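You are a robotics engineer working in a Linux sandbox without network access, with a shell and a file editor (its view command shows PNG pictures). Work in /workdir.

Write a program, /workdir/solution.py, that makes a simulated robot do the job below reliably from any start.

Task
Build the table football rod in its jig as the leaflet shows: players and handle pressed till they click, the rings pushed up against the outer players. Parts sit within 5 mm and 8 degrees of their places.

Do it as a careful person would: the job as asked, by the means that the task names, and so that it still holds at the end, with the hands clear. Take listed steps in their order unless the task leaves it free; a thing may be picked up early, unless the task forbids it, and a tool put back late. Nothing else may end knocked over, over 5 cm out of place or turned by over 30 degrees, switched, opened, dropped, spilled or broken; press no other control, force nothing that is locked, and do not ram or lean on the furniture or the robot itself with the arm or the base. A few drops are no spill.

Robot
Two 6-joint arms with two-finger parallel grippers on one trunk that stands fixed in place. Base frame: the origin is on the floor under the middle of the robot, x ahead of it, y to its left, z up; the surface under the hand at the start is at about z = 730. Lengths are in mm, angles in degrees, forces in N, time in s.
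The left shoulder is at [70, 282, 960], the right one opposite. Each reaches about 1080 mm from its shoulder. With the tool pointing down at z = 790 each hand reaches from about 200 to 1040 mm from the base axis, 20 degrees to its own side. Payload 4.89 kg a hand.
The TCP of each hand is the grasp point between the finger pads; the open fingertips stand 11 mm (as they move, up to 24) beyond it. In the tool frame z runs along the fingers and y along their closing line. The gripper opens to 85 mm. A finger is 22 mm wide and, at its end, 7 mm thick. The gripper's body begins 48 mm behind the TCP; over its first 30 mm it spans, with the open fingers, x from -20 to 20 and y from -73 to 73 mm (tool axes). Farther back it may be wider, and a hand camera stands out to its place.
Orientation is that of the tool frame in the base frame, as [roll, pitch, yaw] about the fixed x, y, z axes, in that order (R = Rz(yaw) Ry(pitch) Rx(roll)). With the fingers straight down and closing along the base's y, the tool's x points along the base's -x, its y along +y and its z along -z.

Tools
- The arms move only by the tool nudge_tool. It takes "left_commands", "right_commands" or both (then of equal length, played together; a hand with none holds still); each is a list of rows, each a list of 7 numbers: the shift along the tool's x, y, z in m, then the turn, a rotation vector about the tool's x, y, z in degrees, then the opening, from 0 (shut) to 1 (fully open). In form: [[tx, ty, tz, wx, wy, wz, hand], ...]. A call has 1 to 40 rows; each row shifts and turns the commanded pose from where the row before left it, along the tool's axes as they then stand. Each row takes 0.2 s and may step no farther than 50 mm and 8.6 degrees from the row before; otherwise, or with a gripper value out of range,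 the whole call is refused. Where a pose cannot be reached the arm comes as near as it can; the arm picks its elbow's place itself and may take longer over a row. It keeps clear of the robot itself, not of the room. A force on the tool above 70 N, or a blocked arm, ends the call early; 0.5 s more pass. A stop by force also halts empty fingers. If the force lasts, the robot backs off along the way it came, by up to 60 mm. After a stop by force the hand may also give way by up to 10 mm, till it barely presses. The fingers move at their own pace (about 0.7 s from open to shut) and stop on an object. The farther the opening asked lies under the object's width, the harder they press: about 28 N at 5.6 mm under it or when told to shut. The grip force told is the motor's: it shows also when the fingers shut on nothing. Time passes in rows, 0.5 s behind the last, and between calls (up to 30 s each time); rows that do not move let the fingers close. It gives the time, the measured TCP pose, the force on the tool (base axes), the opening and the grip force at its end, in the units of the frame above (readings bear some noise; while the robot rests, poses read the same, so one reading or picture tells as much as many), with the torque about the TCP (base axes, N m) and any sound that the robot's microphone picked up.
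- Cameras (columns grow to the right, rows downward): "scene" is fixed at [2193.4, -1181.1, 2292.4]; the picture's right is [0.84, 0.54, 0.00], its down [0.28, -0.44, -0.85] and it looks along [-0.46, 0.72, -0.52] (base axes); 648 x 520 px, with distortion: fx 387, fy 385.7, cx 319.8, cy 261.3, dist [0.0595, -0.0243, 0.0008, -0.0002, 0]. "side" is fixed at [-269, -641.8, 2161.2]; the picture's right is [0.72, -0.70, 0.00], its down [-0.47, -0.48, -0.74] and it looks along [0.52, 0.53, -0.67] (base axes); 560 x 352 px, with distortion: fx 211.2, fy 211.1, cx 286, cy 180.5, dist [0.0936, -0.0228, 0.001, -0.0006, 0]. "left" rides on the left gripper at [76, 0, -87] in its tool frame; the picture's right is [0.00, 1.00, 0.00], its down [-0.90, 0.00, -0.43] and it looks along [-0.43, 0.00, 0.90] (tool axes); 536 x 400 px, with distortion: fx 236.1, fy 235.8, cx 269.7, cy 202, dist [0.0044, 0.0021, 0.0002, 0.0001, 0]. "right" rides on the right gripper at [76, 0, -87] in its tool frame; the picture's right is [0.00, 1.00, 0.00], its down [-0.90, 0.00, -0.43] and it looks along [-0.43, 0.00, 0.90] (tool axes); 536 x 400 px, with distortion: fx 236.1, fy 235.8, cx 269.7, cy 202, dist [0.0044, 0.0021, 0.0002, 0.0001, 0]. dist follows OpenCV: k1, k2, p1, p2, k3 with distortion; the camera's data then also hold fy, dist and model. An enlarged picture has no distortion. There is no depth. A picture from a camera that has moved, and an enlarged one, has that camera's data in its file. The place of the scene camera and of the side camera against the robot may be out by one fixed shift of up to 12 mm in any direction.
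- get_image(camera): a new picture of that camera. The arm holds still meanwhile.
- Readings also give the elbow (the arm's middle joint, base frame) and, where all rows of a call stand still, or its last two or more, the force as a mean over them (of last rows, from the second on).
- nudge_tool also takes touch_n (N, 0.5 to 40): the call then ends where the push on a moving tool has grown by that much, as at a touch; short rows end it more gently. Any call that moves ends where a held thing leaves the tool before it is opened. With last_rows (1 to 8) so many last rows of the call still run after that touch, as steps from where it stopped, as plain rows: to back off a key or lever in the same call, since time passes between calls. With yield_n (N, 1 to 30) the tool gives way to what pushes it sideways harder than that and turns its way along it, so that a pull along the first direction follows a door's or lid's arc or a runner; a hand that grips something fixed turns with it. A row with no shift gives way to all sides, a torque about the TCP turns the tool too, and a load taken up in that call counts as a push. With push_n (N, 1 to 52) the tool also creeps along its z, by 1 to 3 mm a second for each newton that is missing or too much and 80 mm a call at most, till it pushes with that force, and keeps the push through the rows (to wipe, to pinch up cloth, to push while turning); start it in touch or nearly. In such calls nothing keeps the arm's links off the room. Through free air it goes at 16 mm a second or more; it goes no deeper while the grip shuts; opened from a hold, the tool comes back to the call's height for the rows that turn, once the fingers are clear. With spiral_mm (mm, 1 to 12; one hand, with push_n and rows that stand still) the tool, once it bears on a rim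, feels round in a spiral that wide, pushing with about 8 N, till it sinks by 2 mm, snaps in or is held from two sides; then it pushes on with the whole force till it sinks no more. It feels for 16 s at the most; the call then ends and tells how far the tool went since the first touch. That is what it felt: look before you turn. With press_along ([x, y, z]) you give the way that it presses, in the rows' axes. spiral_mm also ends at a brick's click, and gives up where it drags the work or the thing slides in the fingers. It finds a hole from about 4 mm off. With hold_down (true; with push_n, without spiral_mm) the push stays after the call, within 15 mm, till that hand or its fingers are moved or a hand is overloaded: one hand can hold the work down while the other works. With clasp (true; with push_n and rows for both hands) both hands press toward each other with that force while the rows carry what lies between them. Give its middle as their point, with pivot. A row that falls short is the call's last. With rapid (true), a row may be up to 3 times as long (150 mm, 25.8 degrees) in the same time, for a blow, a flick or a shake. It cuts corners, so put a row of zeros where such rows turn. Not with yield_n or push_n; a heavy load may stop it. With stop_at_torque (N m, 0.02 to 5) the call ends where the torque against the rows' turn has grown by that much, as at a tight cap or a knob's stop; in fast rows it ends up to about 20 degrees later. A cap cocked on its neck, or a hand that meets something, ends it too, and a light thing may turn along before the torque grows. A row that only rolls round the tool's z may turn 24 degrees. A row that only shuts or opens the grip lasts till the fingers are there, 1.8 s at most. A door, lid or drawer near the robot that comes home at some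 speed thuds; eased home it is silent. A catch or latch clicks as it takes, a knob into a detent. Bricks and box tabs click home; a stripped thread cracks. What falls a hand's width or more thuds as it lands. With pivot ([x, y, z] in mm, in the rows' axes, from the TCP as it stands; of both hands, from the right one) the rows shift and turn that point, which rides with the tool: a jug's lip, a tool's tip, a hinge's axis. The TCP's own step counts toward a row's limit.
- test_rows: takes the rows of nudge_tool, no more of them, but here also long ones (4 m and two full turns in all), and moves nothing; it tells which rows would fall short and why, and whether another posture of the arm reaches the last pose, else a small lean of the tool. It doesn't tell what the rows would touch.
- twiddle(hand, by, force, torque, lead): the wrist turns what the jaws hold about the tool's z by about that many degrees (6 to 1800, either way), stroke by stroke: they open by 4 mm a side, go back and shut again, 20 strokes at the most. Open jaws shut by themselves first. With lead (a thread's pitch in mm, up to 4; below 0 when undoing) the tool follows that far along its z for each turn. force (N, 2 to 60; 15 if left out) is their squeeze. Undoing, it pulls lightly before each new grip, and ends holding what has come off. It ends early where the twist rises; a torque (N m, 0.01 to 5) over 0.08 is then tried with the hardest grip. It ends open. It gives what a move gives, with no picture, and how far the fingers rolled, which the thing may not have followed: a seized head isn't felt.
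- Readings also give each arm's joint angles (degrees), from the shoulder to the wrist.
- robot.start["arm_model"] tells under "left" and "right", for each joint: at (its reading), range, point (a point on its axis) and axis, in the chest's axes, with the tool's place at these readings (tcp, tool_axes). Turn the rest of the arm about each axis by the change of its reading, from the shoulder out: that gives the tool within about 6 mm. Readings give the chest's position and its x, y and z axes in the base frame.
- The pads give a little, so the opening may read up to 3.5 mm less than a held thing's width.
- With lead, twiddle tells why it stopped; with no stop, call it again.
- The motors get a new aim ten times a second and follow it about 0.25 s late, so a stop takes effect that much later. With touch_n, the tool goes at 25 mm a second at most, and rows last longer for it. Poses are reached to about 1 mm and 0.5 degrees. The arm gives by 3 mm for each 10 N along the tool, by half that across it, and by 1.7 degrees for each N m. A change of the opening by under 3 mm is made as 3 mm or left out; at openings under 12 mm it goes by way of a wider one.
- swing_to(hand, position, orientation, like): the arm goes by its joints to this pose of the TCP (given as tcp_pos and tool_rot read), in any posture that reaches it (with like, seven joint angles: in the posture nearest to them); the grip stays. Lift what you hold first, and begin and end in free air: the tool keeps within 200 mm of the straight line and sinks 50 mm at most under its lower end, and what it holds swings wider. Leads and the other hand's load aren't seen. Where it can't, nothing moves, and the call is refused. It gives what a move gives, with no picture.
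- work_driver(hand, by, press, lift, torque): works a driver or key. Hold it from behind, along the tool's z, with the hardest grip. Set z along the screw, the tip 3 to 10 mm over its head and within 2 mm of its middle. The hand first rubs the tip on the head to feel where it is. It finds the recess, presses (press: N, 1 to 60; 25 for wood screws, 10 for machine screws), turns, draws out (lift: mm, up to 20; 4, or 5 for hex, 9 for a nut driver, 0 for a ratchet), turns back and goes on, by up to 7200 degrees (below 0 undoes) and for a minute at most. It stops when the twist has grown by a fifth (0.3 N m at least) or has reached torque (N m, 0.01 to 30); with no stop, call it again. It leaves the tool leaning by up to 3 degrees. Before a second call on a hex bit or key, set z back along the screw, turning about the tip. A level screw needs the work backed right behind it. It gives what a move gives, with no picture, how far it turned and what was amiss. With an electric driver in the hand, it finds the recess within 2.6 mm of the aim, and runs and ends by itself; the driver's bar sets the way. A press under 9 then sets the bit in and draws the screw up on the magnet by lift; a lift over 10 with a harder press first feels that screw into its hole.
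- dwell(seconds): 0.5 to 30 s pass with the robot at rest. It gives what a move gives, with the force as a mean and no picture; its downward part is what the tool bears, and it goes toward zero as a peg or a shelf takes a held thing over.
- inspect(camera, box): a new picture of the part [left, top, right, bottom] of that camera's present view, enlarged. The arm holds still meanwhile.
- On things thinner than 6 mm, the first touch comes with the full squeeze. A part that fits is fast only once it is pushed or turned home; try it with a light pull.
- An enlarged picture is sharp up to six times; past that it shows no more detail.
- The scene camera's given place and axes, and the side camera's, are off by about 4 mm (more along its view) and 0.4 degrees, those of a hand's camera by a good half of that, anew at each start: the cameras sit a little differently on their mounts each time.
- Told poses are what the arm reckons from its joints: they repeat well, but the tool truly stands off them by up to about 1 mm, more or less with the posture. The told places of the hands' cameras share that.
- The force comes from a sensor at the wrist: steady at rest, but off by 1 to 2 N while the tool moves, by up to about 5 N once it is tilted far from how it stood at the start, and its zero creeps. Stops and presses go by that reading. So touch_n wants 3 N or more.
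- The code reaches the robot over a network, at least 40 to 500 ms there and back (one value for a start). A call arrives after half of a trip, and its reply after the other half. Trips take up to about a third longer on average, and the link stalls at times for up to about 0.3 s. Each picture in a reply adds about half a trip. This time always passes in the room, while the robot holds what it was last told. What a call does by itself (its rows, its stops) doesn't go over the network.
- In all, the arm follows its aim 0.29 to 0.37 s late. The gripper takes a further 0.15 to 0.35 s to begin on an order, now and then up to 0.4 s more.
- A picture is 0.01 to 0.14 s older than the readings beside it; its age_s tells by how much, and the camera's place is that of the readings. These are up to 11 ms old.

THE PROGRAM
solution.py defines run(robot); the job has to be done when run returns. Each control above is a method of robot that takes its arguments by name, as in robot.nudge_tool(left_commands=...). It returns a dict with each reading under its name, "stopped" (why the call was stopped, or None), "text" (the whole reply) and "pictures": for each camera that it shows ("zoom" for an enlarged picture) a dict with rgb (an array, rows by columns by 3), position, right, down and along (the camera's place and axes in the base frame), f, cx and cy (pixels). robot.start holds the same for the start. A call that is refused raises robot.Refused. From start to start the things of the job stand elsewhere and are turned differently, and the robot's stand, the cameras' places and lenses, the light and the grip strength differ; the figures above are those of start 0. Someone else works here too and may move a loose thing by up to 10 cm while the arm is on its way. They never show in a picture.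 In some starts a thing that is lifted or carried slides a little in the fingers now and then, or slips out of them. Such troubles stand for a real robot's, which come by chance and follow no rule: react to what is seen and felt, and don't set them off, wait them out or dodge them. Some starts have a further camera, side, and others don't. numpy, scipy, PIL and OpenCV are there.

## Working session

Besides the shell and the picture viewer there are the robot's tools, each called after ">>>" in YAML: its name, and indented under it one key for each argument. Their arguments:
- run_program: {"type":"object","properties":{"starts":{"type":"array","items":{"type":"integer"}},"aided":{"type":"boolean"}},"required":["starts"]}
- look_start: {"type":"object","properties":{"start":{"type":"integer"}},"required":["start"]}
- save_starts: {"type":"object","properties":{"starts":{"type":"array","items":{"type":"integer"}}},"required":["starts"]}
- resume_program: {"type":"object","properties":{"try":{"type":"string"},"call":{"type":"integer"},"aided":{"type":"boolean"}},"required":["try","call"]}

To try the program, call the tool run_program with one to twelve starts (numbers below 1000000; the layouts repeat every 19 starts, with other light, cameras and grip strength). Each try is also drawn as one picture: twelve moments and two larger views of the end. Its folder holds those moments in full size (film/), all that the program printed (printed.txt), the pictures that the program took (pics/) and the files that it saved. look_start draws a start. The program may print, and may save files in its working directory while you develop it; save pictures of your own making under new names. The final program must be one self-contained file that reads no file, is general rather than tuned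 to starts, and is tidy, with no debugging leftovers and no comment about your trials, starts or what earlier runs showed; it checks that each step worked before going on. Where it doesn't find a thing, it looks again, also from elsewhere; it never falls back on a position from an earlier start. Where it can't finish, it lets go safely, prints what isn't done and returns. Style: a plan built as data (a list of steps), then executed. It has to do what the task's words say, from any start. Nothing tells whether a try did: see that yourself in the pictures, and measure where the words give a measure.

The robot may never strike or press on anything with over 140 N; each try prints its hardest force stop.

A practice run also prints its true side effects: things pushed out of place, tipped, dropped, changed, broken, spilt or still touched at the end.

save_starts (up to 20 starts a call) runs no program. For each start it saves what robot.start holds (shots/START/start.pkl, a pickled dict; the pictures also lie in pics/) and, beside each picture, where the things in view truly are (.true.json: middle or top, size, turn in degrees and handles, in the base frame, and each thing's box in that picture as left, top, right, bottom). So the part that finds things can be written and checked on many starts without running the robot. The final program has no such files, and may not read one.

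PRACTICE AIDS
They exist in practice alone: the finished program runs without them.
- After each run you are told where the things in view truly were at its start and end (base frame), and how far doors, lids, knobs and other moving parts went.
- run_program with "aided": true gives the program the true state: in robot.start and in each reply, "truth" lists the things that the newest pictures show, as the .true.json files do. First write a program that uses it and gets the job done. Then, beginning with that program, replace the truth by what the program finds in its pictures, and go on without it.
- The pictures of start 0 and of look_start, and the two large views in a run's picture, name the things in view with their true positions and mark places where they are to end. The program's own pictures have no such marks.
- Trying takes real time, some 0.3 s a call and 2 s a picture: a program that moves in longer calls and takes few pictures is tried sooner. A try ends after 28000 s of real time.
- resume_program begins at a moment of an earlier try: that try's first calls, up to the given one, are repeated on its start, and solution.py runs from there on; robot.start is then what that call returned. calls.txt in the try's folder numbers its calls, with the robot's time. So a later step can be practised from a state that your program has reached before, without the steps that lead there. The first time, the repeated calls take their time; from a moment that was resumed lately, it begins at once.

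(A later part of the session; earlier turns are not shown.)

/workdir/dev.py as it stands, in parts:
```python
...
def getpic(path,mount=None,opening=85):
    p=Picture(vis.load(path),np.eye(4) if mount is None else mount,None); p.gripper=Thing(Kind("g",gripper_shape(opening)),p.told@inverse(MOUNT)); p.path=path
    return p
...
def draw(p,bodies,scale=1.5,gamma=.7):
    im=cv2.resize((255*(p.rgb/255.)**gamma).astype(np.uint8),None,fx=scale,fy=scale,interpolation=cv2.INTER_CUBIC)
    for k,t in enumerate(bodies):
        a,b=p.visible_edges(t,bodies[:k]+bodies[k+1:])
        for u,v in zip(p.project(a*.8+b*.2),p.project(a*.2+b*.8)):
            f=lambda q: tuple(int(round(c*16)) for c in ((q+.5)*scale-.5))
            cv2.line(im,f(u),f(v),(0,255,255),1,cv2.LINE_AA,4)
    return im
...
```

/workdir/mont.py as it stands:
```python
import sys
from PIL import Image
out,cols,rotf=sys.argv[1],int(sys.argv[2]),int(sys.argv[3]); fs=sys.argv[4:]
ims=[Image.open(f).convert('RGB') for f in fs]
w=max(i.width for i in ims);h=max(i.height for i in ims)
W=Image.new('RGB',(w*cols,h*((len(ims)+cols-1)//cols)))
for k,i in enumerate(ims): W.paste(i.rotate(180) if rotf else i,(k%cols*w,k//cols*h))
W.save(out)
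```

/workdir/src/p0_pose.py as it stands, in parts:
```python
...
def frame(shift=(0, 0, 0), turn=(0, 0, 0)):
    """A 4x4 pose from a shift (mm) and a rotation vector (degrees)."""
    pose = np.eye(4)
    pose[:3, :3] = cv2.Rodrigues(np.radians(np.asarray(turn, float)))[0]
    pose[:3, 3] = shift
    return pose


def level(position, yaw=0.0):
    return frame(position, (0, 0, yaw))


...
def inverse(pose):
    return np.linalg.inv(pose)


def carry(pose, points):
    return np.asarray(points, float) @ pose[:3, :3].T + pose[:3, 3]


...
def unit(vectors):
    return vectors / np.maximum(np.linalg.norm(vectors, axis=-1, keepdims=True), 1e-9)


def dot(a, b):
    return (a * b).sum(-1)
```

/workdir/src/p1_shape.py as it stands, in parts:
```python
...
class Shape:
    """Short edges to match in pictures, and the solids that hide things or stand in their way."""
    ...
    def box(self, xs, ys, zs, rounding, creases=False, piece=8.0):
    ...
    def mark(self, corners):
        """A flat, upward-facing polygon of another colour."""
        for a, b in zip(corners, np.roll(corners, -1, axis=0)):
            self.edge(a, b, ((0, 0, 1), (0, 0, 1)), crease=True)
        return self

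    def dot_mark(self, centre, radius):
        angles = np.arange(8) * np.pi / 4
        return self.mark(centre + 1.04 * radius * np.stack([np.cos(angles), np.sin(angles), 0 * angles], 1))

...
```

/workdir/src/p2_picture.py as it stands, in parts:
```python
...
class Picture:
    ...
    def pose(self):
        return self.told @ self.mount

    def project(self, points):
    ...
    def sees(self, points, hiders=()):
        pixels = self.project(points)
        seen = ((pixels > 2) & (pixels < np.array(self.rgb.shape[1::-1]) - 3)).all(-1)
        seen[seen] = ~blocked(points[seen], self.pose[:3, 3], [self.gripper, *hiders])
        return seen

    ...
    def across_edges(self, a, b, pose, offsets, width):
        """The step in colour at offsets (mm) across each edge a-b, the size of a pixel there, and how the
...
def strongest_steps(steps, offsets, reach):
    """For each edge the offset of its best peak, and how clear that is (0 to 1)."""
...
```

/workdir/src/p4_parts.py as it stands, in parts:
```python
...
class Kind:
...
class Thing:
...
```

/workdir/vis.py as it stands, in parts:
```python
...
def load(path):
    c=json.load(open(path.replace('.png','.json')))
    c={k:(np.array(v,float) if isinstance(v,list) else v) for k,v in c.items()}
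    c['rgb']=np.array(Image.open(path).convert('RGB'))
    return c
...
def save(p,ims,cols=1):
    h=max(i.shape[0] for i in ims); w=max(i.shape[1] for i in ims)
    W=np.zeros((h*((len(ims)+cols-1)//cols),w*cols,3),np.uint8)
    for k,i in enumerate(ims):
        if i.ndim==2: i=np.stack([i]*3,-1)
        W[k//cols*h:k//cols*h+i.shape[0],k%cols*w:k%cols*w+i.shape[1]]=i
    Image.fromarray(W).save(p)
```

```bash
cd /workdir && P=runs/013_start1/pics; python3 mont.py v/a.png 3 0 $P/073_zoom.png $P/078_zoom.png $P/083_zoom.png $P/088_zoom.png $P/093_zoom.png; python3 mont.py v/b.png 3 0 $P/098_zoom.png $P/103_zoom.png $P/108_zoom.png $P/113_zoom.png $P/118_zoom.png; python3 -c "
from PIL import Image
print(Image.open('v/a.png').size)"; cat $P/073_zoom.json; cat runs/013_start1/solution.py | tail -60
```

```text
(1608, 792)
{"position": [305.4, -219.9, 905.3], "right": [0.0021, 1.0, 0.0003], "down": [0.9016, -0.0021, 0.4326], "along": [0.4326, -0.0006, -0.9016], "f": 652.9, "cx": 269.8, "cy": 343.0, "age_s": 0.079}        m,Rm=s.pose()
        if s.last['stopped'] and np.linalg.norm(p-s.p)>0:
            d=(p-s.p)/np.linalg.norm(p-s.p); s.p=s.p+d*((m-s.p)@d)
        elif 'push_n' in k or 'yield_n' in k: s.p=m
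        else:
            s.p=p
            if not k and np.linalg.norm(m-p)>2 and np.linalg.norm(s.last[s.h+'_wrist_force'])<3: print('resync',m-p); s.p=m
        s.R=R0; s.yaw=yaw; s.tilt=tilt
        return s.last
    def by(s,d,**k): return s.go(s.p+np.array(d,float),**k)
    def grip(s,w,tag=''): return s.go(w=w,tag=tag)
    def pic(s): return s.r.get_image(camera=s.h)
    def zoom(s,pt,half):
        p,R=s.pose(); d=R.T@(np.array(pt)-p)-[76,0,-87]
        z=d@[-.43,0,.903]; u=269.7+236*d[1]/z; v=202+236*(d@[-.903,0,-.43])/z
        return s.r.inspect(camera=s.h,box=[int(max(0,u-half)),int(max(0,v-half*.75)),int(min(536,u+half)),int(min(400,v+half*.75))])
    def truth(s,name):
        for t in s.last['truth']:
            if name in t['name']: print('   truth',t['name'],t['centre'],t['yaw'],t['tilt'],t['foot_top_z'])
def wrap(a): return (a+180)%360-180
def settle(a,p,n=3):
    p=np.array(p,float)
    a.go(p)
    for i in range(n):
        e=p-a.pose()[0]
        if np.abs(e[:2]).max()<0.3 and abs(e[2])<.5: break
        a.by(e*0.8)
RING=[(0,0)]+[(r*np.cos(t),r*np.sin(t)) for r,n in ((1.1,6),(2.2,10)) for t in np.arange(n)*2*np.pi/n]
def seat(a,p,n=5,offs=RING,tol=1.8):
    for o in offs:
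        q=np.array(p,float)+[*o,0]
        settle(a,q+[0,0,7])
        a.by([0,0,-12],step=2,touch_n=n)
        d=a.pose()[0]-p; print('  seat',np.round(o,1),np.round(d,1))
        if d[2]<tol: return True
        a.by([0,0,4])
    return False
def run(robot):
    a=A(robot,'right')
    def look(pt,yaw,tilt,dist,half,lift=True):
        R=ori(yaw,tilt)
        # target on a ray 12 degrees above the camera axis (away from the fingers)
        d=rot('y',12)@np.array([-.43,0,.903])
        p=np.array(pt)-R@(np.array([76,0,-87])+dist*d)
        a.go([*a.p[:2],max(a.p[2],870)]); a.go([*p[:2],max(p[2],870)],yaw,tilt); a.go(p,touch_n=10)
        if half: a.zoom(pt,half)
        else: a.pic()
    a.go([450,-230,950],0)
    for yaw,tilt in ((0,0),(0,35),(90,0),(90,35),(-90,0),(-90,35),(170,20)):
        look([456,-230 ,765],yaw,tilt,190,105)
        look([456,-130 ,750],yaw,tilt,260,0)
    for pt in ([344,-220,740],[307,-75,740]):
        for yaw,tilt in ((0,0),(90,0),(-90,0),(90,35),(45,-10)):
            look(pt,yaw,tilt,170,95)
    for yaw,tilt in ((0,20),(90,10),(-90,10)):
        look([631,-41,758],yaw,tilt,170,60)
    look([631,-370,758],90,0,170,50); look([631,-370,758],0,20,170,50)
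    for y in (74,5,-74):
        look([572,y,750],0,25,170,50); look([572,y,750],90,-10,170,50)
    look([572,-255,750],0,30,170,90); look([572,-225,750],-90,-10,170,70)Traceback (most recent call last):
  File "/workdir/mont.py", line 4, in <module>
    ims=[Image.open(f).convert('RGB') for f in fs]
         ~~~~~~~~~~^^^
    fp = builtins.open(filename, "rb")
FileNotFoundError: [Errno 2] No such file or directory: 'runs/013_start1/pics/108_zoom.png'
```

View /workdir/v/a.png

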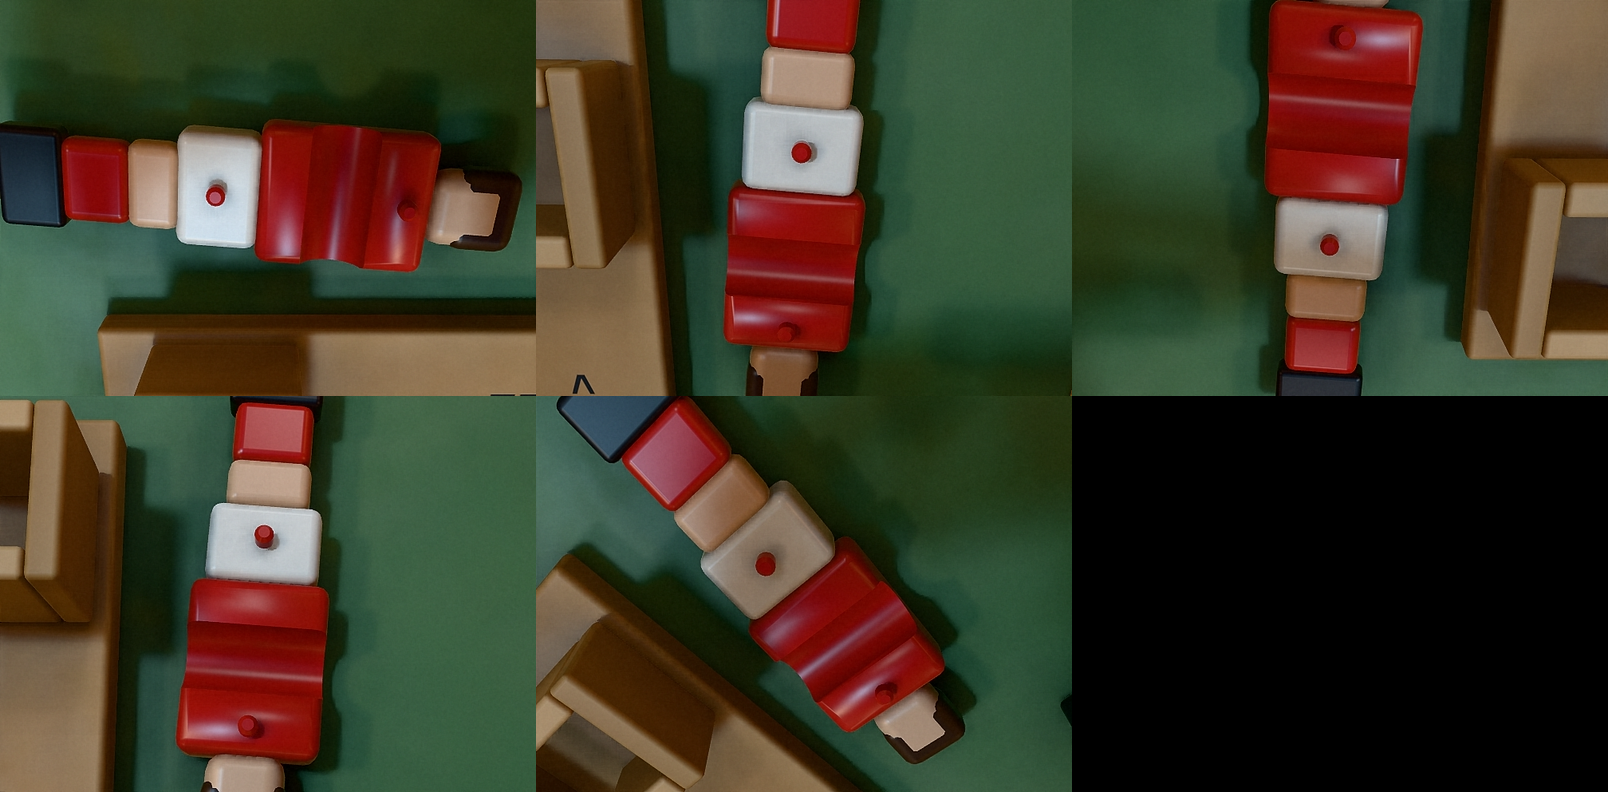

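View /workdir/v/b.png

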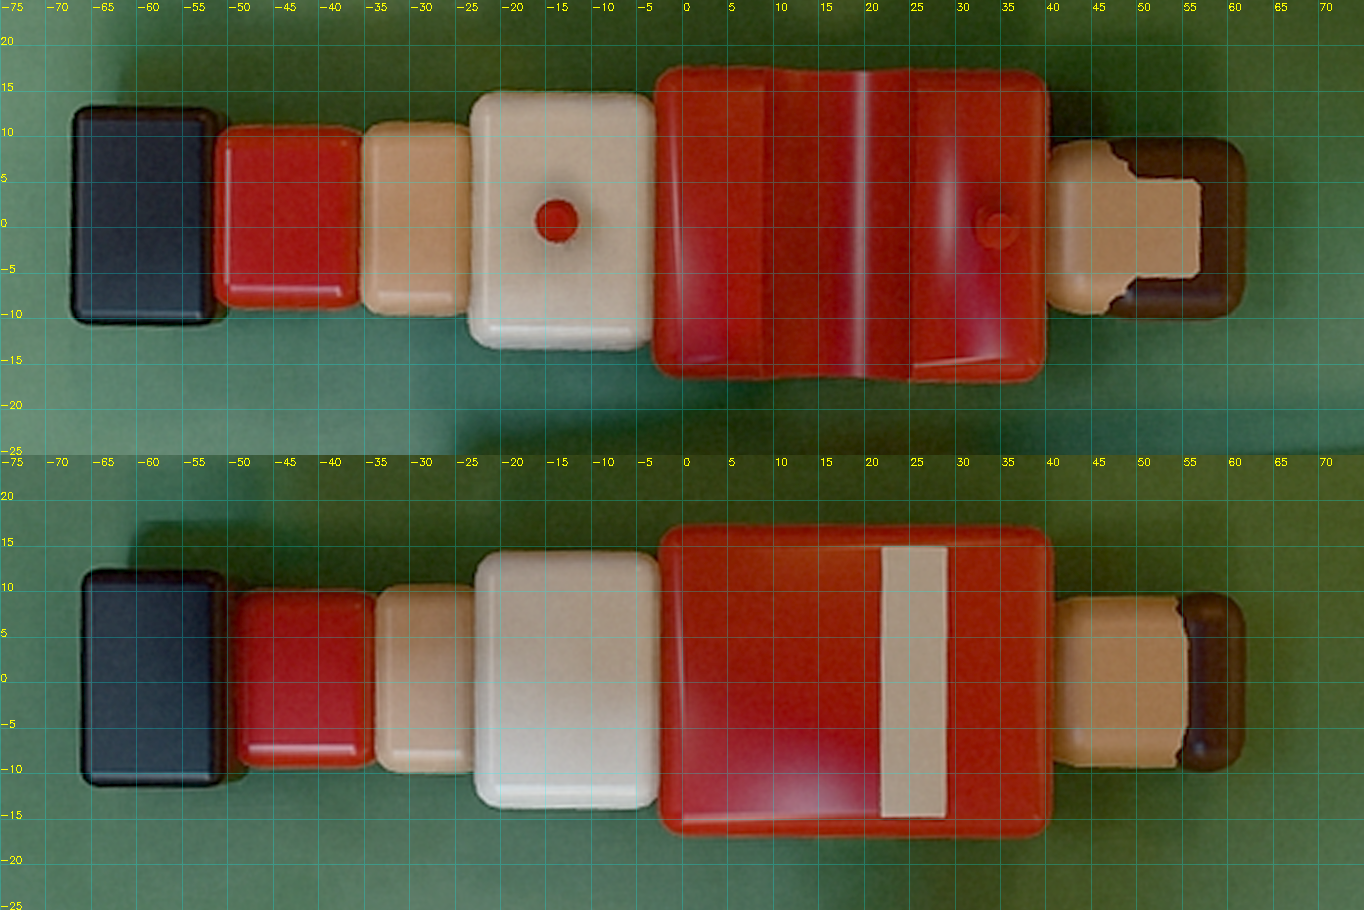

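```bash
cd /workdir && ls runs/013_start1/pics/*.png | xargs -n1 basename | tr '\n' ' '; cat shots/1/*.true.json 2>/dev/null | head -c 1500; ls shots | head -30; ls shots/1
```

```text
000_left.png 000_right.png 000_scene.png 000_side.png 006_zoom.png 010_right.png 015_zoom.png 020_right.png 025_zoom.png 029_right.png 034_zoom.png 039_right.png 044_zoom.png 048_right.png 053_zoom.png 058_right.png 063_zoom.png 068_right.png 073_zoom.png 078_zoom.png 083_zoom.png 088_zoom.png 093_zoom.png 098_zoom.png 103_zoom.png 109_zoom.png 114_zoom.png 118_zoom.png 123_zoom.png 128_zoom.png 133_zoom.png 138_zoom.png 142_zoom.png 147_zoom.png 152_zoom.png 156_zoom.png 161_zoom.png 166_zoom.png 170_zoom.png 175_zoom.png 179_zoom.png 0
1
10
11
12
13
14
15
16
17
18
2
3
4
5
6
7
8
9
pics
start.pkl
```

```bash
cd /workdir && P=runs/013_start1/pics; python3 mont.py v/b.png 3 0 $P/098_zoom.png $P/103_zoom.png $P/109_zoom.png $P/114_zoom.png $P/118_zoom.png;  python3 mont.py v/a.png 3 0 $P/006_zoom.png $P/015_zoom.png $P/025_zoom.png $P/034_zoom.png $P/044_zoom.png $P/053_zoom.png $P/063_zoom.png; ls shots/1/pics; python3 -c "
import json
t=json.load(open('shots/1/pics/000_scene.true.json'))
for x in (t if isinstance(t,list) else t['things']): print(x)" | cut -c1-400
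```

```text
000_left.json
000_left.png
000_left.true.json
000_right.json
000_right.png
000_right.true.json
000_scene.json
000_scene.png
000_scene.true.json
000_side.json
000_side.png
000_side.true.json
{'name': 'player back shell', 'centre': [395.0, 318.0, 739.0], 'size': [34.0, 128.0, 18.0], 'yaw': -118.0, 'tilt': 0, 'foot_top_z': [730.0, 748.0], 'box': [181, 266, 213, 304]}
{'name': 'player back shell', 'centre': [344.0, -220.0, 739.0], 'size': [34.0, 128.0, 18.0], 'yaw': -4.0, 'tilt': 0, 'foot_top_z': [730.0, 748.0], 'box': [355, 276, 397, 288]}
{'name': 'player back shell', 'centre': [558.0, -427.0, 739.0], 'size': [34.0, 128.0, 18.0], 'yaw': 103.0, 'tilt': 0, 'foot_top_z': [730.0, 748.0], 'box': [408, 208, 432, 236]}
{'name': 'football rod', 'centre': [631.0, -80.0, 758.0], 'size': [21.0, 21.0, 600.0], 'yaw': 0.0, 'tilt': 90, 'foot_top_z': [747.0, 769.0], 'box': [233, 201, 403, 221]}
{'name': 'spacer', 'centre': [572.0, 74.0, 749.0], 'size': [30.0, 30.0, 12.0], 'yaw': 0.0, 'tilt': 90, 'foot_top_z': [733.0, 764.0], 'box': [275, 226, 279, 234]}
{'name': 'buffer', 'centre': [572.0, -74.0, 751.0], 'size': [34.0, 34.0, 28.0], 'yaw': 91.0, 'tilt': 90, 'foot_top_z': [734.0, 768.0], 'box': [316, 221, 325, 231]}
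{'name': 'spacer', 'centre': [572.0, 149.0, 749.0], 'size': [30.0, 30.0, 12.0], 'yaw': 0.0, 'tilt': 90, 'foot_top_z': [733.0, 764.0], 'box': [252, 227, 258, 236]}
{'name': 'buffer', 'centre': [572.0, -139.0, 751.0], 'size': [34.0, 34.0, 28.0], 'yaw': -90.0, 'tilt': 90, 'foot_top_z': [734.0, 768.0], 'box': [334, 219, 343, 229]}
{'name': 'bearing', 'centre': [572.0, 5.0, 753.0], 'size': [36.0, 36.0, 20.0], 'yaw': 180.0, 'tilt': 90, 'foot_top_z': [735.0, 771.0], 'box': [293, 222, 301, 232]}
{'name': 'player front shell', 'centre': [325.0, 133.0, 737.0], 'size': [34.0, 128.0, 14.0], 'yaw': 11.0, 'tilt': 0, 'foot_top_z': [730.0, 744.0], 'box': [237, 289, 282, 309]}
{'name': 'player front shell', 'centre': [307.0, -75.0, 737.0], 'size': [34.0, 128.0, 14.0], 'yaw': -1.0, 'tilt': 0, 'foot_top_z': [730.0, 744.0], 'box': [308, 291, 352, 304]}
{'name': 'player front shell', 'centre': [323.0, -465.0, 737.0], 'size': [34.0, 128.0, 14.0], 'yaw': 11.0, 'tilt': 0, 'foot_top_z': [730.0, 744.0], 'box': [435, 271, 477, 289]}
{'name': 'rod handle', 'centre': [572.0, -255.0, 750.0], 'size': [32.0, 32.0, 100.0], 'yaw': -2.0, 'tilt': 90, 'foot_top_z': [734.0, 766.0], 'box': [356, 216, 386, 227]}
{'name': 'leaflet', 'centre': [770.0, -185.0, 863.0], 'size': [420.0, 193.0, 265.0], 'yaw': -92.0, 'tilt': 0, 'foot_top_z': [730.0, 995.0], 'box': [279, 107, 412, 208]}
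```

View /workdir/v/b.png

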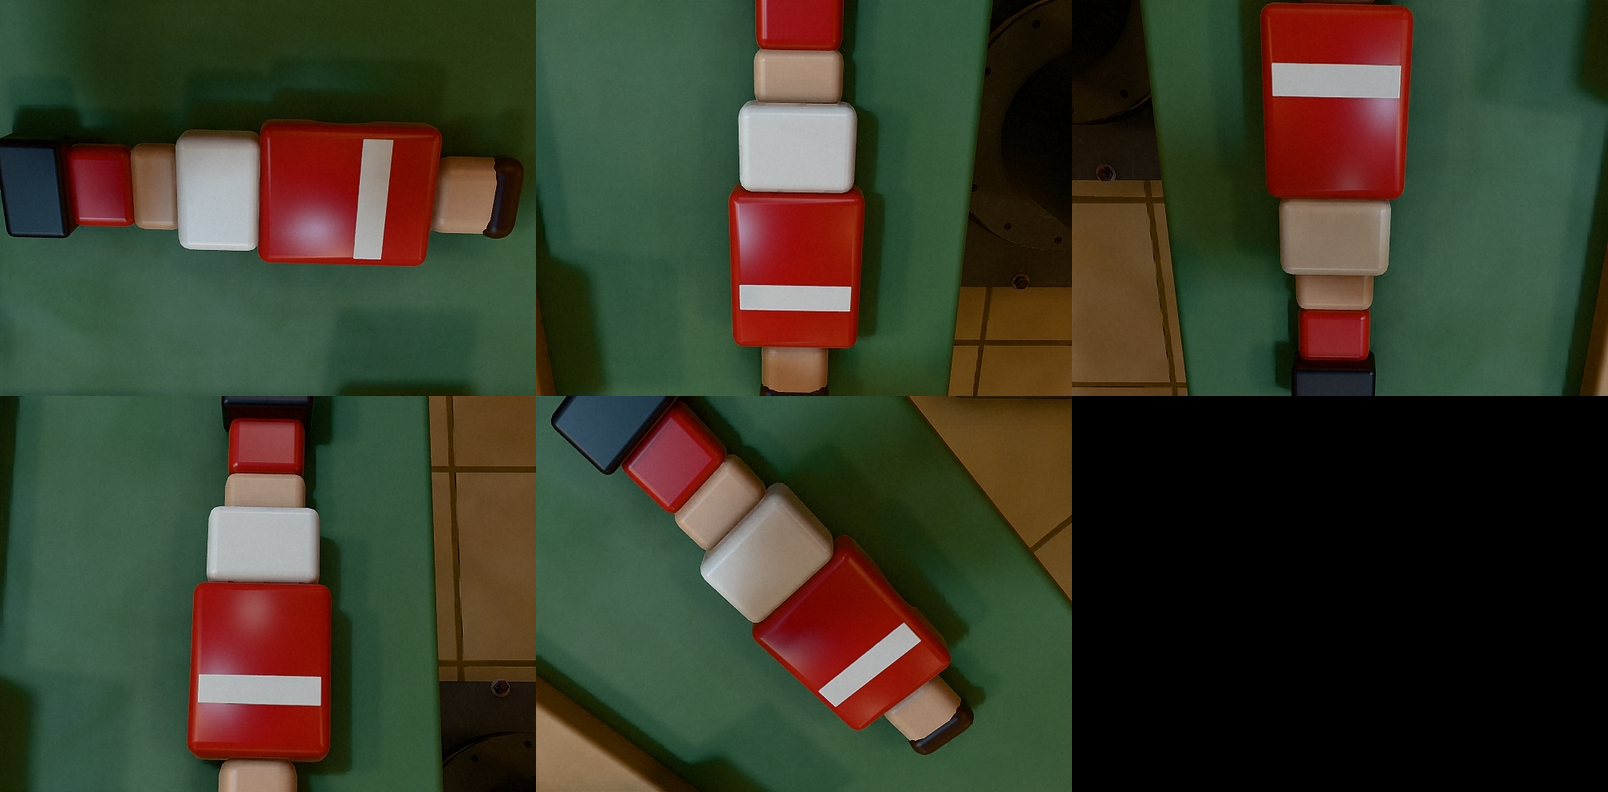

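View /workdir/v/a.png

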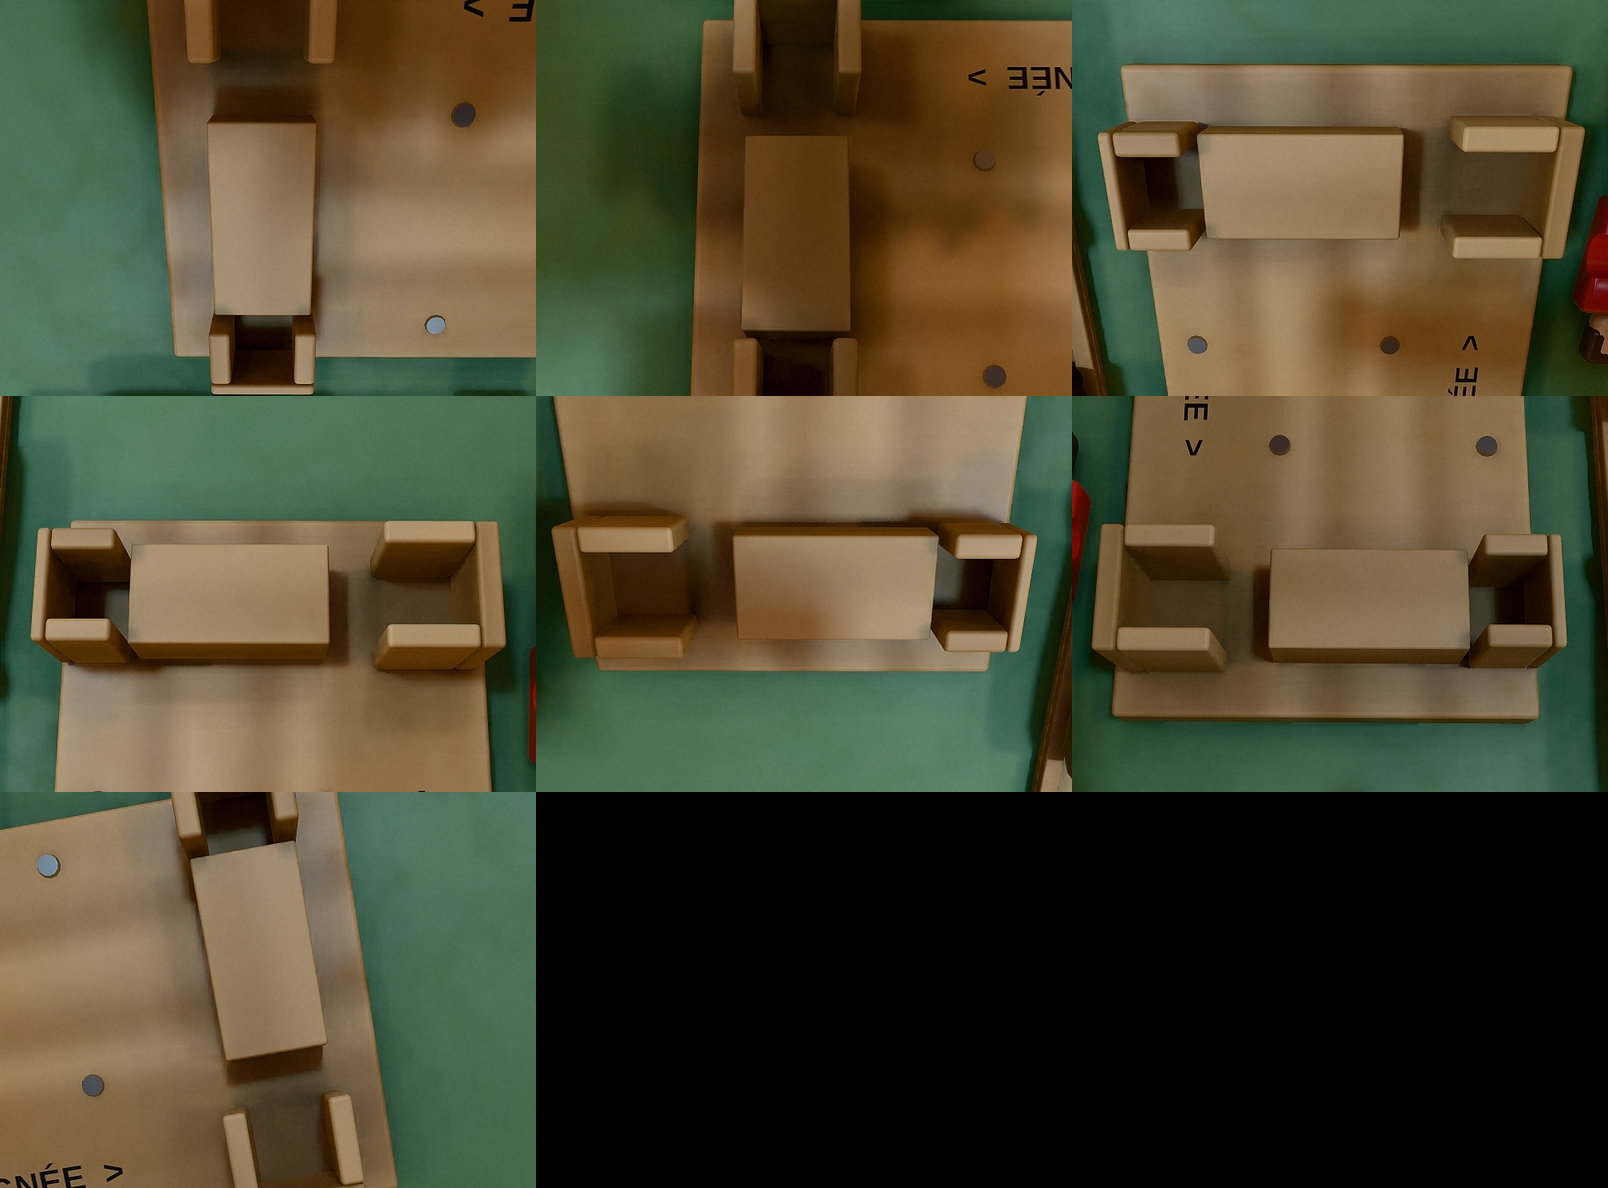

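```bash
cd /workdir && cat > bundle.py <<'EOF'
from dev import *
def full_outline(shape,eye):
    a, b, first, second = (shape.edges[:, k:k + 3] for k in (0, 3, 6, 9))
    sight = unit(eye - (a + b) / 2)
    facing = np.stack([dot(first, sight), dot(second, sight)])
    shown = (facing.prod(0) < 0) | ((facing.min(0) > 0.1) & (shape.edges[:, 13] > 0))
    outward = unit(np.cross(b - a, sight))
    outward *= (np.sign(dot(outward, first + second)) * shape.edges[:, 12])[:, None]
    return a+outward,b+outward,shown
def camof(p,par,i):
    g=lambda k: par.get(k,0.)
    return p.told0@frame([g(f'm{k}') +g(f'p{i}_{k}') for k in range(3)],[g(f'm{k}')+g(f'p{i}_{k}') for k in range(3,6)])
def setcam(p,par,i):
    p.told=camof(p,par,i); p.mount=np.eye(4); p.focal=p.focal0*(1+par.get('foc',0)/100)
def bundle(groups,par,sig,reaches=(2.5,1.5,1.0,.7,.5,.5),nuis=(.3,.03),verbose=True):
    """groups: list of (pics, build(par)->(shape,pose), names)"""
    par=dict(par); sig=dict(sig); n=0; items=[]
    for pics,build in groups:
        for p in pics:
            if not hasattr(p,'told0'): p.told0=p.told.copy(); p.focal0=p.focal.copy()
            for k in range(6): par.setdefault(f'p{n}_{k}',0.); sig[f'p{n}_{k}']=nuis[k//3]
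            items.append((n,p,build)); n+=1
    free=[k for k in sig]; par0=dict(par)
    for k in free:
        if k[0] in 'pm' and k[1].isdigit(): par0[k]=0.
    for reach in reaches:
        built={b:b(par) for _,b in groups}; obs=[]
        for i,p,build in items:
            setcam(p,par,i); s,T=built[build]
            a,b,shown=full_outline(s,carry(inverse(T),p.pose[:3,3])); a,b=carry(T,a),carry(T,b)
            th=[Thing(Kind('',s),T)]
            idx=np.flatnonzero(shown); idx=idx[p.sees(.8*a[idx]+.2*b[idx],th)&p.sees(.2*a[idx]+.8*b[idx],th)]
            idx=idx[np.linalg.norm(p.project(a[idx])-p.project(b[idx]),axis=1)>1]
            offsets=np.linspace(-1.3,1.3,41)*reach
            steps,pixel,_=p.across_edges(a[idx],b[idx],T,offsets,.1)
            found,w=strongest_steps(steps/s.contrast,offsets,reach)
            pa,pb=p.project(a[idx]),p.project(b[idx]); nrm=unit(pb-pa)[:,::-1]*[1,-1]
            obs.append((idx,(pa+pb)/2+nrm*(found/pixel)[:,None],nrm,pixel,w))
        def res(par,built,only=None):
            out=[]
            for (i,p,build),(idx,tgt,nrm,pixel,w) in zip(items,obs):
                if only is not None and i not in only: out.append(None); continue
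                setcam(p,par,i); s,T=built[build]
                a,b,_=full_outline(s,carry(inverse(T),p.pose[:3,3]))
                out.append(dot((p.project(carry(T,a[idx]))+p.project(carry(T,b[idx])))/2-tgt,nrm)*pixel)
            return out
        R0=res(par,built); r0=np.concatenate(R0); w=np.concatenate([o[4] for o in obs]); px=np.concatenate([o[3] for o in obs]); cols=[]
        for k in free:
            q={**par,k:par[k]+1e-4}
            if k[0]=='p' and k[1].isdigit(): R=res(q,built,[int(k[1:].split('_')[0])])
            elif k=='foc' or (k[0]=='m' and k[1].isdigit()): R=res(q,built)
            else:
                bs={b:(b(q) if k.startswith(b.prefix) else built[b]) for b in built}
                R=res(q,bs,[i for i,_,b in items if k.startswith(b.prefix)])
            cols.append(np.concatenate([(r-r_)/1e-4 if r is not None else 0*r_ for r,r_ in zip(R,R0)]))
        Jm=np.stack(cols,1); Jm[np.abs(Jm)>1e3]=0
        x=np.zeros(len(free)); pr=np.array([1/sig[k]**2 for k in free]); d0=np.array([par[k]-par0[k] for k in free])
        noise=np.hypot(.06,.25*px)
        for it in range(15):
            r=r0+Jm@x; c=np.maximum(noise,reach*.4*.8**it); ww=w/(1+(r/c)**2)/noise**2*.5
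            H=Jm.T@(Jm*ww[:,None])+np.diag(pr); x=np.linalg.solve(H,-Jm.T@(ww*r0)-pr*d0)
        for k,v in zip(free,x): par[k]+=v
    sd=np.sqrt(np.diag(np.linalg.inv(H)))
    for i,p,_ in items: setcam(p,par,i)
    if verbose:
        print('n',len(r),'median |r|',np.median(np.abs(r)).round(3))
        print(' '.join(f'{k}={par[k]:.2f}({e:.2f})' for k,e in zip(free,sd) if not (k[0]=='p' and k[1].isdigit())))
        j=0
        for (i,p,_),ob in zip(items,obs):
            n=len(ob[0]); print('  ',os.path.basename(p.path),n,np.median(np.abs(r[j:j+n])).round(2),np.array([par[f'p{i}_{k}'] for k in range(6)])); j+=n
    return par
def pose_of(par,pre): return frame([par[pre+'x'],par[pre+'y'],par[pre+'z']],[par.get(pre+'rx',0),par.get(pre+'ry',0),0])@level((0,0,0),par[pre+'rz'])
EOF
cat > fit3.py <<'EOF'
from bundle import *
import pickle
P='runs/013_start1/pics/'
def pics(ns): return [getpic(glob.glob(P+'%03d_*.png'%n)[0]) for n in ns]
jp=pics([6,15,25,34,44,53,63,10,20,29,39,48,58,68]); bp=pics([73,78,83,88,93]); fp=pics([98,103,109,114,118])
def jig(p):
    g=lambda k:p['J'+k]
    s=Shape().box((g('b0'),g('b1')),(-g('bh'),g('bh')),(0,g('bt')),g('br'),piece=16)
    for y in (-g('pitch'),0,g('pitch')):
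        s.box((g('p0'),g('p1')),(y-g('ph'),y+g('ph')),(2,g('pt')),g('pr'),creases=True,piece=11)
        for e in 'ab':
            end,mouth,half,out,t,back=(g(e+k) for k in ('end','mouth','half','out','t','back'))
            s.box((end,back),(y-out,y+out),(2,g('wt')),g('wr'),piece=12)
            for side in (-1,1): s.box((end,mouth),(y+side*half,y+side*(half+t)),(2,g('wt')),g('wr'),piece=12)
    for x,y in product((g('d0'),g('d1')),(-g('dy'),g('dy'))): s.dot_mark((x,y,g('dz')),g('dr'))
    return s,pose_of(p,'J')
jig.prefix='J'
par=dict(Jx=455.,Jy=-40.5,Jz=730,Jrz=0,Jrx=0,Jry=0,Jb0=-73.9,Jb1=70,Jbh=224.6,Jbt=12,Jbr=1,Jpitch=190,Jp0=-19.2,Jp1=43.5,Jph=16.2,Jpt=31,Jpr=.3,
  Jaend=-65.3,Jamouth=-35.7,Jahalf=12.9,Jaout=19.7,Jat=6.8,Jaback=-70.1,Jbend=65.3,Jbmouth=46.6,Jbhalf=11,Jbout=17.8,Jbt_=0,Jbback=70.1,Jwt=40,Jwr=1,Jd0=-19.5,Jd1=55.4,Jdy=125,Jdz=12.6,Jdr=4)
def jig(p):
    g=lambda k:p['J'+k]
    s=Shape().box((g('b0'),g('b1')),(-g('bh'),g('bh')),(0,g('top')),g('br'),piece=16)
    for y in (-g('pitch'),0,g('pitch')):
        s.box((g('p0'),g('p1')),(y-g('ph'),y+g('ph')),(2,g('pt')),g('pr'),creases=True,piece=11)
        for e in 'ab':
            end,mouth,half,out,t,back,far=(g(e+k) for k in ('end','mouth','half','out','t','back','far'))
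            s.box((end,back),(y-out,y+out),(2,g('wt')),g('wr'),piece=12)
            for side in (-1,1): s.box((far,mouth),(y+side*half,y+side*(half+t)),(2,g('wt')),g('wr'),piece=12)
    for x,y in product((g('d0'),g('d1')),(-g('dy'),g('dy'))): s.dot_mark((x,y,g('dz')),g('dr'))
    return s,pose_of(p,'J')
jig.prefix='J'
par.update(Jtop=12,Jbt=6.8,Jafar=-65.3,Jbfar=65.3); par.pop('Jbt_')
sig={k:1. for k in par}; sig.update(Jx=3,Jy=3,Jz=.05,Jrz=.3,Jrx=.05,Jry=.05,Jpitch=.02,Jtop=.02,Jpt=.02)
for k in range(6): par[f'm{k}']=[2.2,-.2,3,-.4,0,-.1][k]; sig[f'm{k}']=3 if k<3 else .5
par['foc']=0; sig['foc']=.5
def shell(pre,front):
    def build(p):
        g=lambda k:p[pre+k]; s=Shape()
        for n in range(6):
            s.box((g(f'a{n}'),g(f'b{n}')),(-g(f'h{n}'),g(f'h{n}')),(g(f'l{n}'),g(f't{n}')),g(f'r{n}'),piece=6)
        if front: s.mark([(g('s0'),-g('sh'),g('sz')),(g('s1'),-g('sh'),g('sz')),(g('s1'),g('sh'),g('sz')),(g('s0'),g('sh'),g('sz'))])
        else: s.dot_mark((g('s0'),0,g('sz')),g('sh'))
        return s,pose_of(p,pre)
    build.prefix=pre
    cuts=(-64,-47.6,-31.8,-20,0,42.7,64); d=(13.5, 9.3, 9.3, 14, 14, 9.8) if front else (9.5, 9, 9, 14, 14, 9)
    for n,h in enumerate((12,9.9,10.35,13.9,16.9,9.3)):
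        q={f'a{n}':cuts[n],f'b{n}':cuts[n+1],f'h{n}':h,f'l{n}':0 if front else 14-d[n],f't{n}':d[n] if front else 14,f'r{n}':2}
        for k,v in q.items(): par[pre+k]=v; sig[pre+k]=1.
    sig[pre+'t4']=.02; sig[pre+'l4']=.02
    q=dict(s0=23.9,s1=31,sh=14.6,sz=14.1) if front else dict(s0=-10,sh=2.2,sz=17.5)
    for k,v in q.items(): par[pre+k]=v; sig[pre+k]=1.
    return build
B,F=shell('B',False),shell('F',True)
par.update(Bx=343.7,By=-220.3,Bz=730,Brz=85.5,Fx=306.8,Fy=-75.1,Fz=730,Frz=88.9); sig.update(Bx=3,By=3,Bz=1,Brz=2,Fx=3,Fy=3,Fz=1,Frz=2)
r=bundle([(jp,jig),(bp,B),(fp,F)],par,sig)
pickle.dump(r,open('fit3.pkl','wb'))
vis.save('v/a.png',[draw(p,[Thing(Kind('',b(r)[0]),b(r)[1])],1.5) for p,b in ((bp[0],B),(bp[4],B),(fp[0],F),(fp[4],F),(jp[2],jig),(jp[5],jig))],2)
EOF
time python3 fit3.py
```

```text
n 2611 median |r| 0.067
Jx=455.08(0.32) Jy=-40.73(0.09) Jz=729.97(0.05) Jrz=-0.04(0.06) Jrx=-0.00(0.02) Jry=0.07(0.03) Jb0=-74.47(0.27) Jb1=69.97(0.27) Jbh=224.81(0.05) Jbt=6.79(0.08) Jbr=0.64(0.19) Jpitch=190.00(0.02) Jp0=-19.58(0.27) Jp1=43.07(0.27) Jph=16.25(0.02) Jpt=30.99(0.02) Jpr=0.10(0.05) Jaend=-64.24(0.32) Jamouth=-36.13(0.27) Jahalf=12.83(0.05) Jaout=19.85(0.06) Jat=6.98(0.08) Jaback=-70.69(0.27) Jbend=66.48(0.31) Jbmouth=46.43(0.27) Jbhalf=11.08(0.05) Jbout=17.70(0.06) Jbback=69.79(0.27) Jwt=40.06(0.09) Jwr=0.68(0.14) Jd0=-19.87(0.27) Jd1=55.16(0.27) Jdy=125.05(0.04) Jdz=12.84(0.08) Jdr=4.04(0.02) Jtop=12.00(0.02) Jafar=-64.04(0.27) Jbfar=65.35(0.27) m0=2.22(0.10) m1=-0.46(0.11) m2=2.91(0.31) m3=-0.35(0.02) m4=-0.06(0.02) m5=-0.20(0.06) foc=-0.09(0.13) Ba0=-64.00(1.00) Bb0=-47.78(0.32) Bh0=11.85(0.09) Bl0=4.64(0.64) Bt0=14.00(0.33) Br0=1.25(0.39) Ba1=-47.80(0.32) Bb1=-31.92(0.30) Bh1=9.82(0.06) Bl1=4.69(0.44) Bt1=14.38(0.26) Br1=2.14(0.27) Ba2=-31.77(0.30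) Bb2=-19.82(0.30) Bh2=10.48(0.06) Bl2=5.72(0.45) Bt2=14.48(0.22) Br2=2.02(0.22) Ba3=-20.06(0.30) Bb3=0.02(0.29) Bh3=13.97(0.05) Bl3=0.12(0.36) Bt3=14.14(0.18) Br3=2.39(0.18) Ba4=-0.01(0.29) Bb4=42.83(0.32) Bh4=17.00(0.06) Bl4=-0.00(0.02) Bt4=14.00(0.02) Br4=2.67(0.22) Ba5=42.86(0.32) Bb5=64.28(0.38) Bh5=9.38(0.07) Bl5=5.68(0.51) Bt5=13.21(0.28) Br5=1.20(0.31) Bs0=-10.30(0.29) Bsh=2.32(0.02) Bsz=17.19(0.16) Fa0=-63.51(0.35) Fb0=-47.76(0.30) Fh0=11.92(0.07) Fl0=0.07(0.82) Ft0=12.94(0.28) Fr0=1.67(0.31) Fa1=-47.88(0.30) Fb1=-31.93(0.28) Fh1=10.10(0.06) Fl1=0.51(0.42) Ft1=8.18(0.27) Fr1=2.74(0.29) Fa2=-31.87(0.28) Fb2=-20.43(0.28) Fh2=10.45(0.06) Fl2=0.65(0.46) Ft2=9.52(0.22) Fr2=1.81(0.22) Fa3=-20.30(0.28) Fb3=-0.16(0.27) Fh3=13.97(0.06) Fl3=0.11(0.35) Ft3=14.19(0.19) Fr3=2.49(0.21) Fa4=-0.25(0.27) Fb4=42.79(0.30) Fh4=17.04(0.05) Fl4=-0.00(0.02) Ft4=14.00(0.02) Fr4=3.04(0.19) Fa5=43.17(0.31) Fb5=65.23(0.36) Fh5=9.40(0.09) Fl5=1.63(0.40) Ft5=9.88(0.26) Fr5=3.03(0.38) Fs0=23.62(0.28) Fs1=30.74(0.28) Fsh=14.53(0.07) Fsz=14.23(0.15) Bx=343.73(0.15) By=-220.87(0.32) Bz=729.75(0.44) Brz=85.54(0.07) Fx=306.86(0.15) Fy=-75.47(0.30) Fz=729.95(0.43) Frz=89.05(0.07)
   006_zoom.png 72 0.06 [-0.09  0.08  0.16 -0.   -0.01  0.01]
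   015_zoom.png 66 0.07 [-0.25 -0.34  0.19  0.01 -0.   -0.02]
   025_zoom.png 95 0.07 [-0.14  0.2   0.14 -0.    0.   -0.02]
   034_zoom.png 75 0.05 [-0.15 -0.68 -0.02  0.03 -0.01  0.03]
   044_zoom.png 72 0.05 [-0.04  0.12  0.14  0.   -0.    0.01]
   053_zoom.png 94 0.05 [-0.04 -0.61 -0.29  0.01 -0.   -0.02]
   063_zoom.png 59 0.04 [ 0.09  0.23 -0.16 -0.01 -0.    0.01]
   010_right.png 233 0.09 [ 0.03  0.36 -0.07 -0.02 -0.    0.01]
   020_right.png 234 0.14 [ 0.09  0.12  0.25 -0.01  0.    0.01]
   029_right.png 217 0.11 [ 0.15  0.34  0.08 -0.01  0.02 -0.02]
   039_right.png 163 0.11 [ 0.1   0.07 -0.01 -0.01  0.    0.  ]
   048_right.png 156 0.1 [ 0.22  0.2   0.03 -0.01  0.    0.01]
   058_right.png 164 0.12 [ 0.07 -0.32 -0.16  0.02  0.   -0.  ]
   068_right.png 211 0.09 [ 0.19  0.16 -0.33 -0.01 -0.   -0.01]
   073_zoom.png 85 0.04 [-0.01 -0.06 -0.01  0.    0.   -0.  ]
   078_zoom.png 60 0.04 [-0.    0.14 -0.01 -0.   -0.    0.  ]
   083_zoom.png 65 0.04 [-0.1  -0.14  0.1   0.01 -0.    0.  ]
   088_zoom.png 64 0.03 [-0.27 -0.16  0.19  0.   -0.01  0.  ]
   093_zoom.png 76 0.02 [ 0.07  0.1  -0.27 -0.    0.01 -0.01]
   098_zoom.png 83 0.03 [ 0.04 -0.01  0.05 -0.    0.   -0.  ]
   103_zoom.png 65 0.04 [-0.02  0.01  0.02 -0.   -0.    0.  ]
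   109_zoom.png 64 0.05 [ 0.02  0.    0.18 -0.   -0.    0.01]
   114_zoom.png 63 0.04 [ 0.07  0.    0.05 -0.    0.    0.01]
   118_zoom.png 75 0.03 [ 0.01  0.17 -0.2  -0.    0.01 -0.01]
real	0m23.601s
user	0m25.069s
sys	0m0.464s
```

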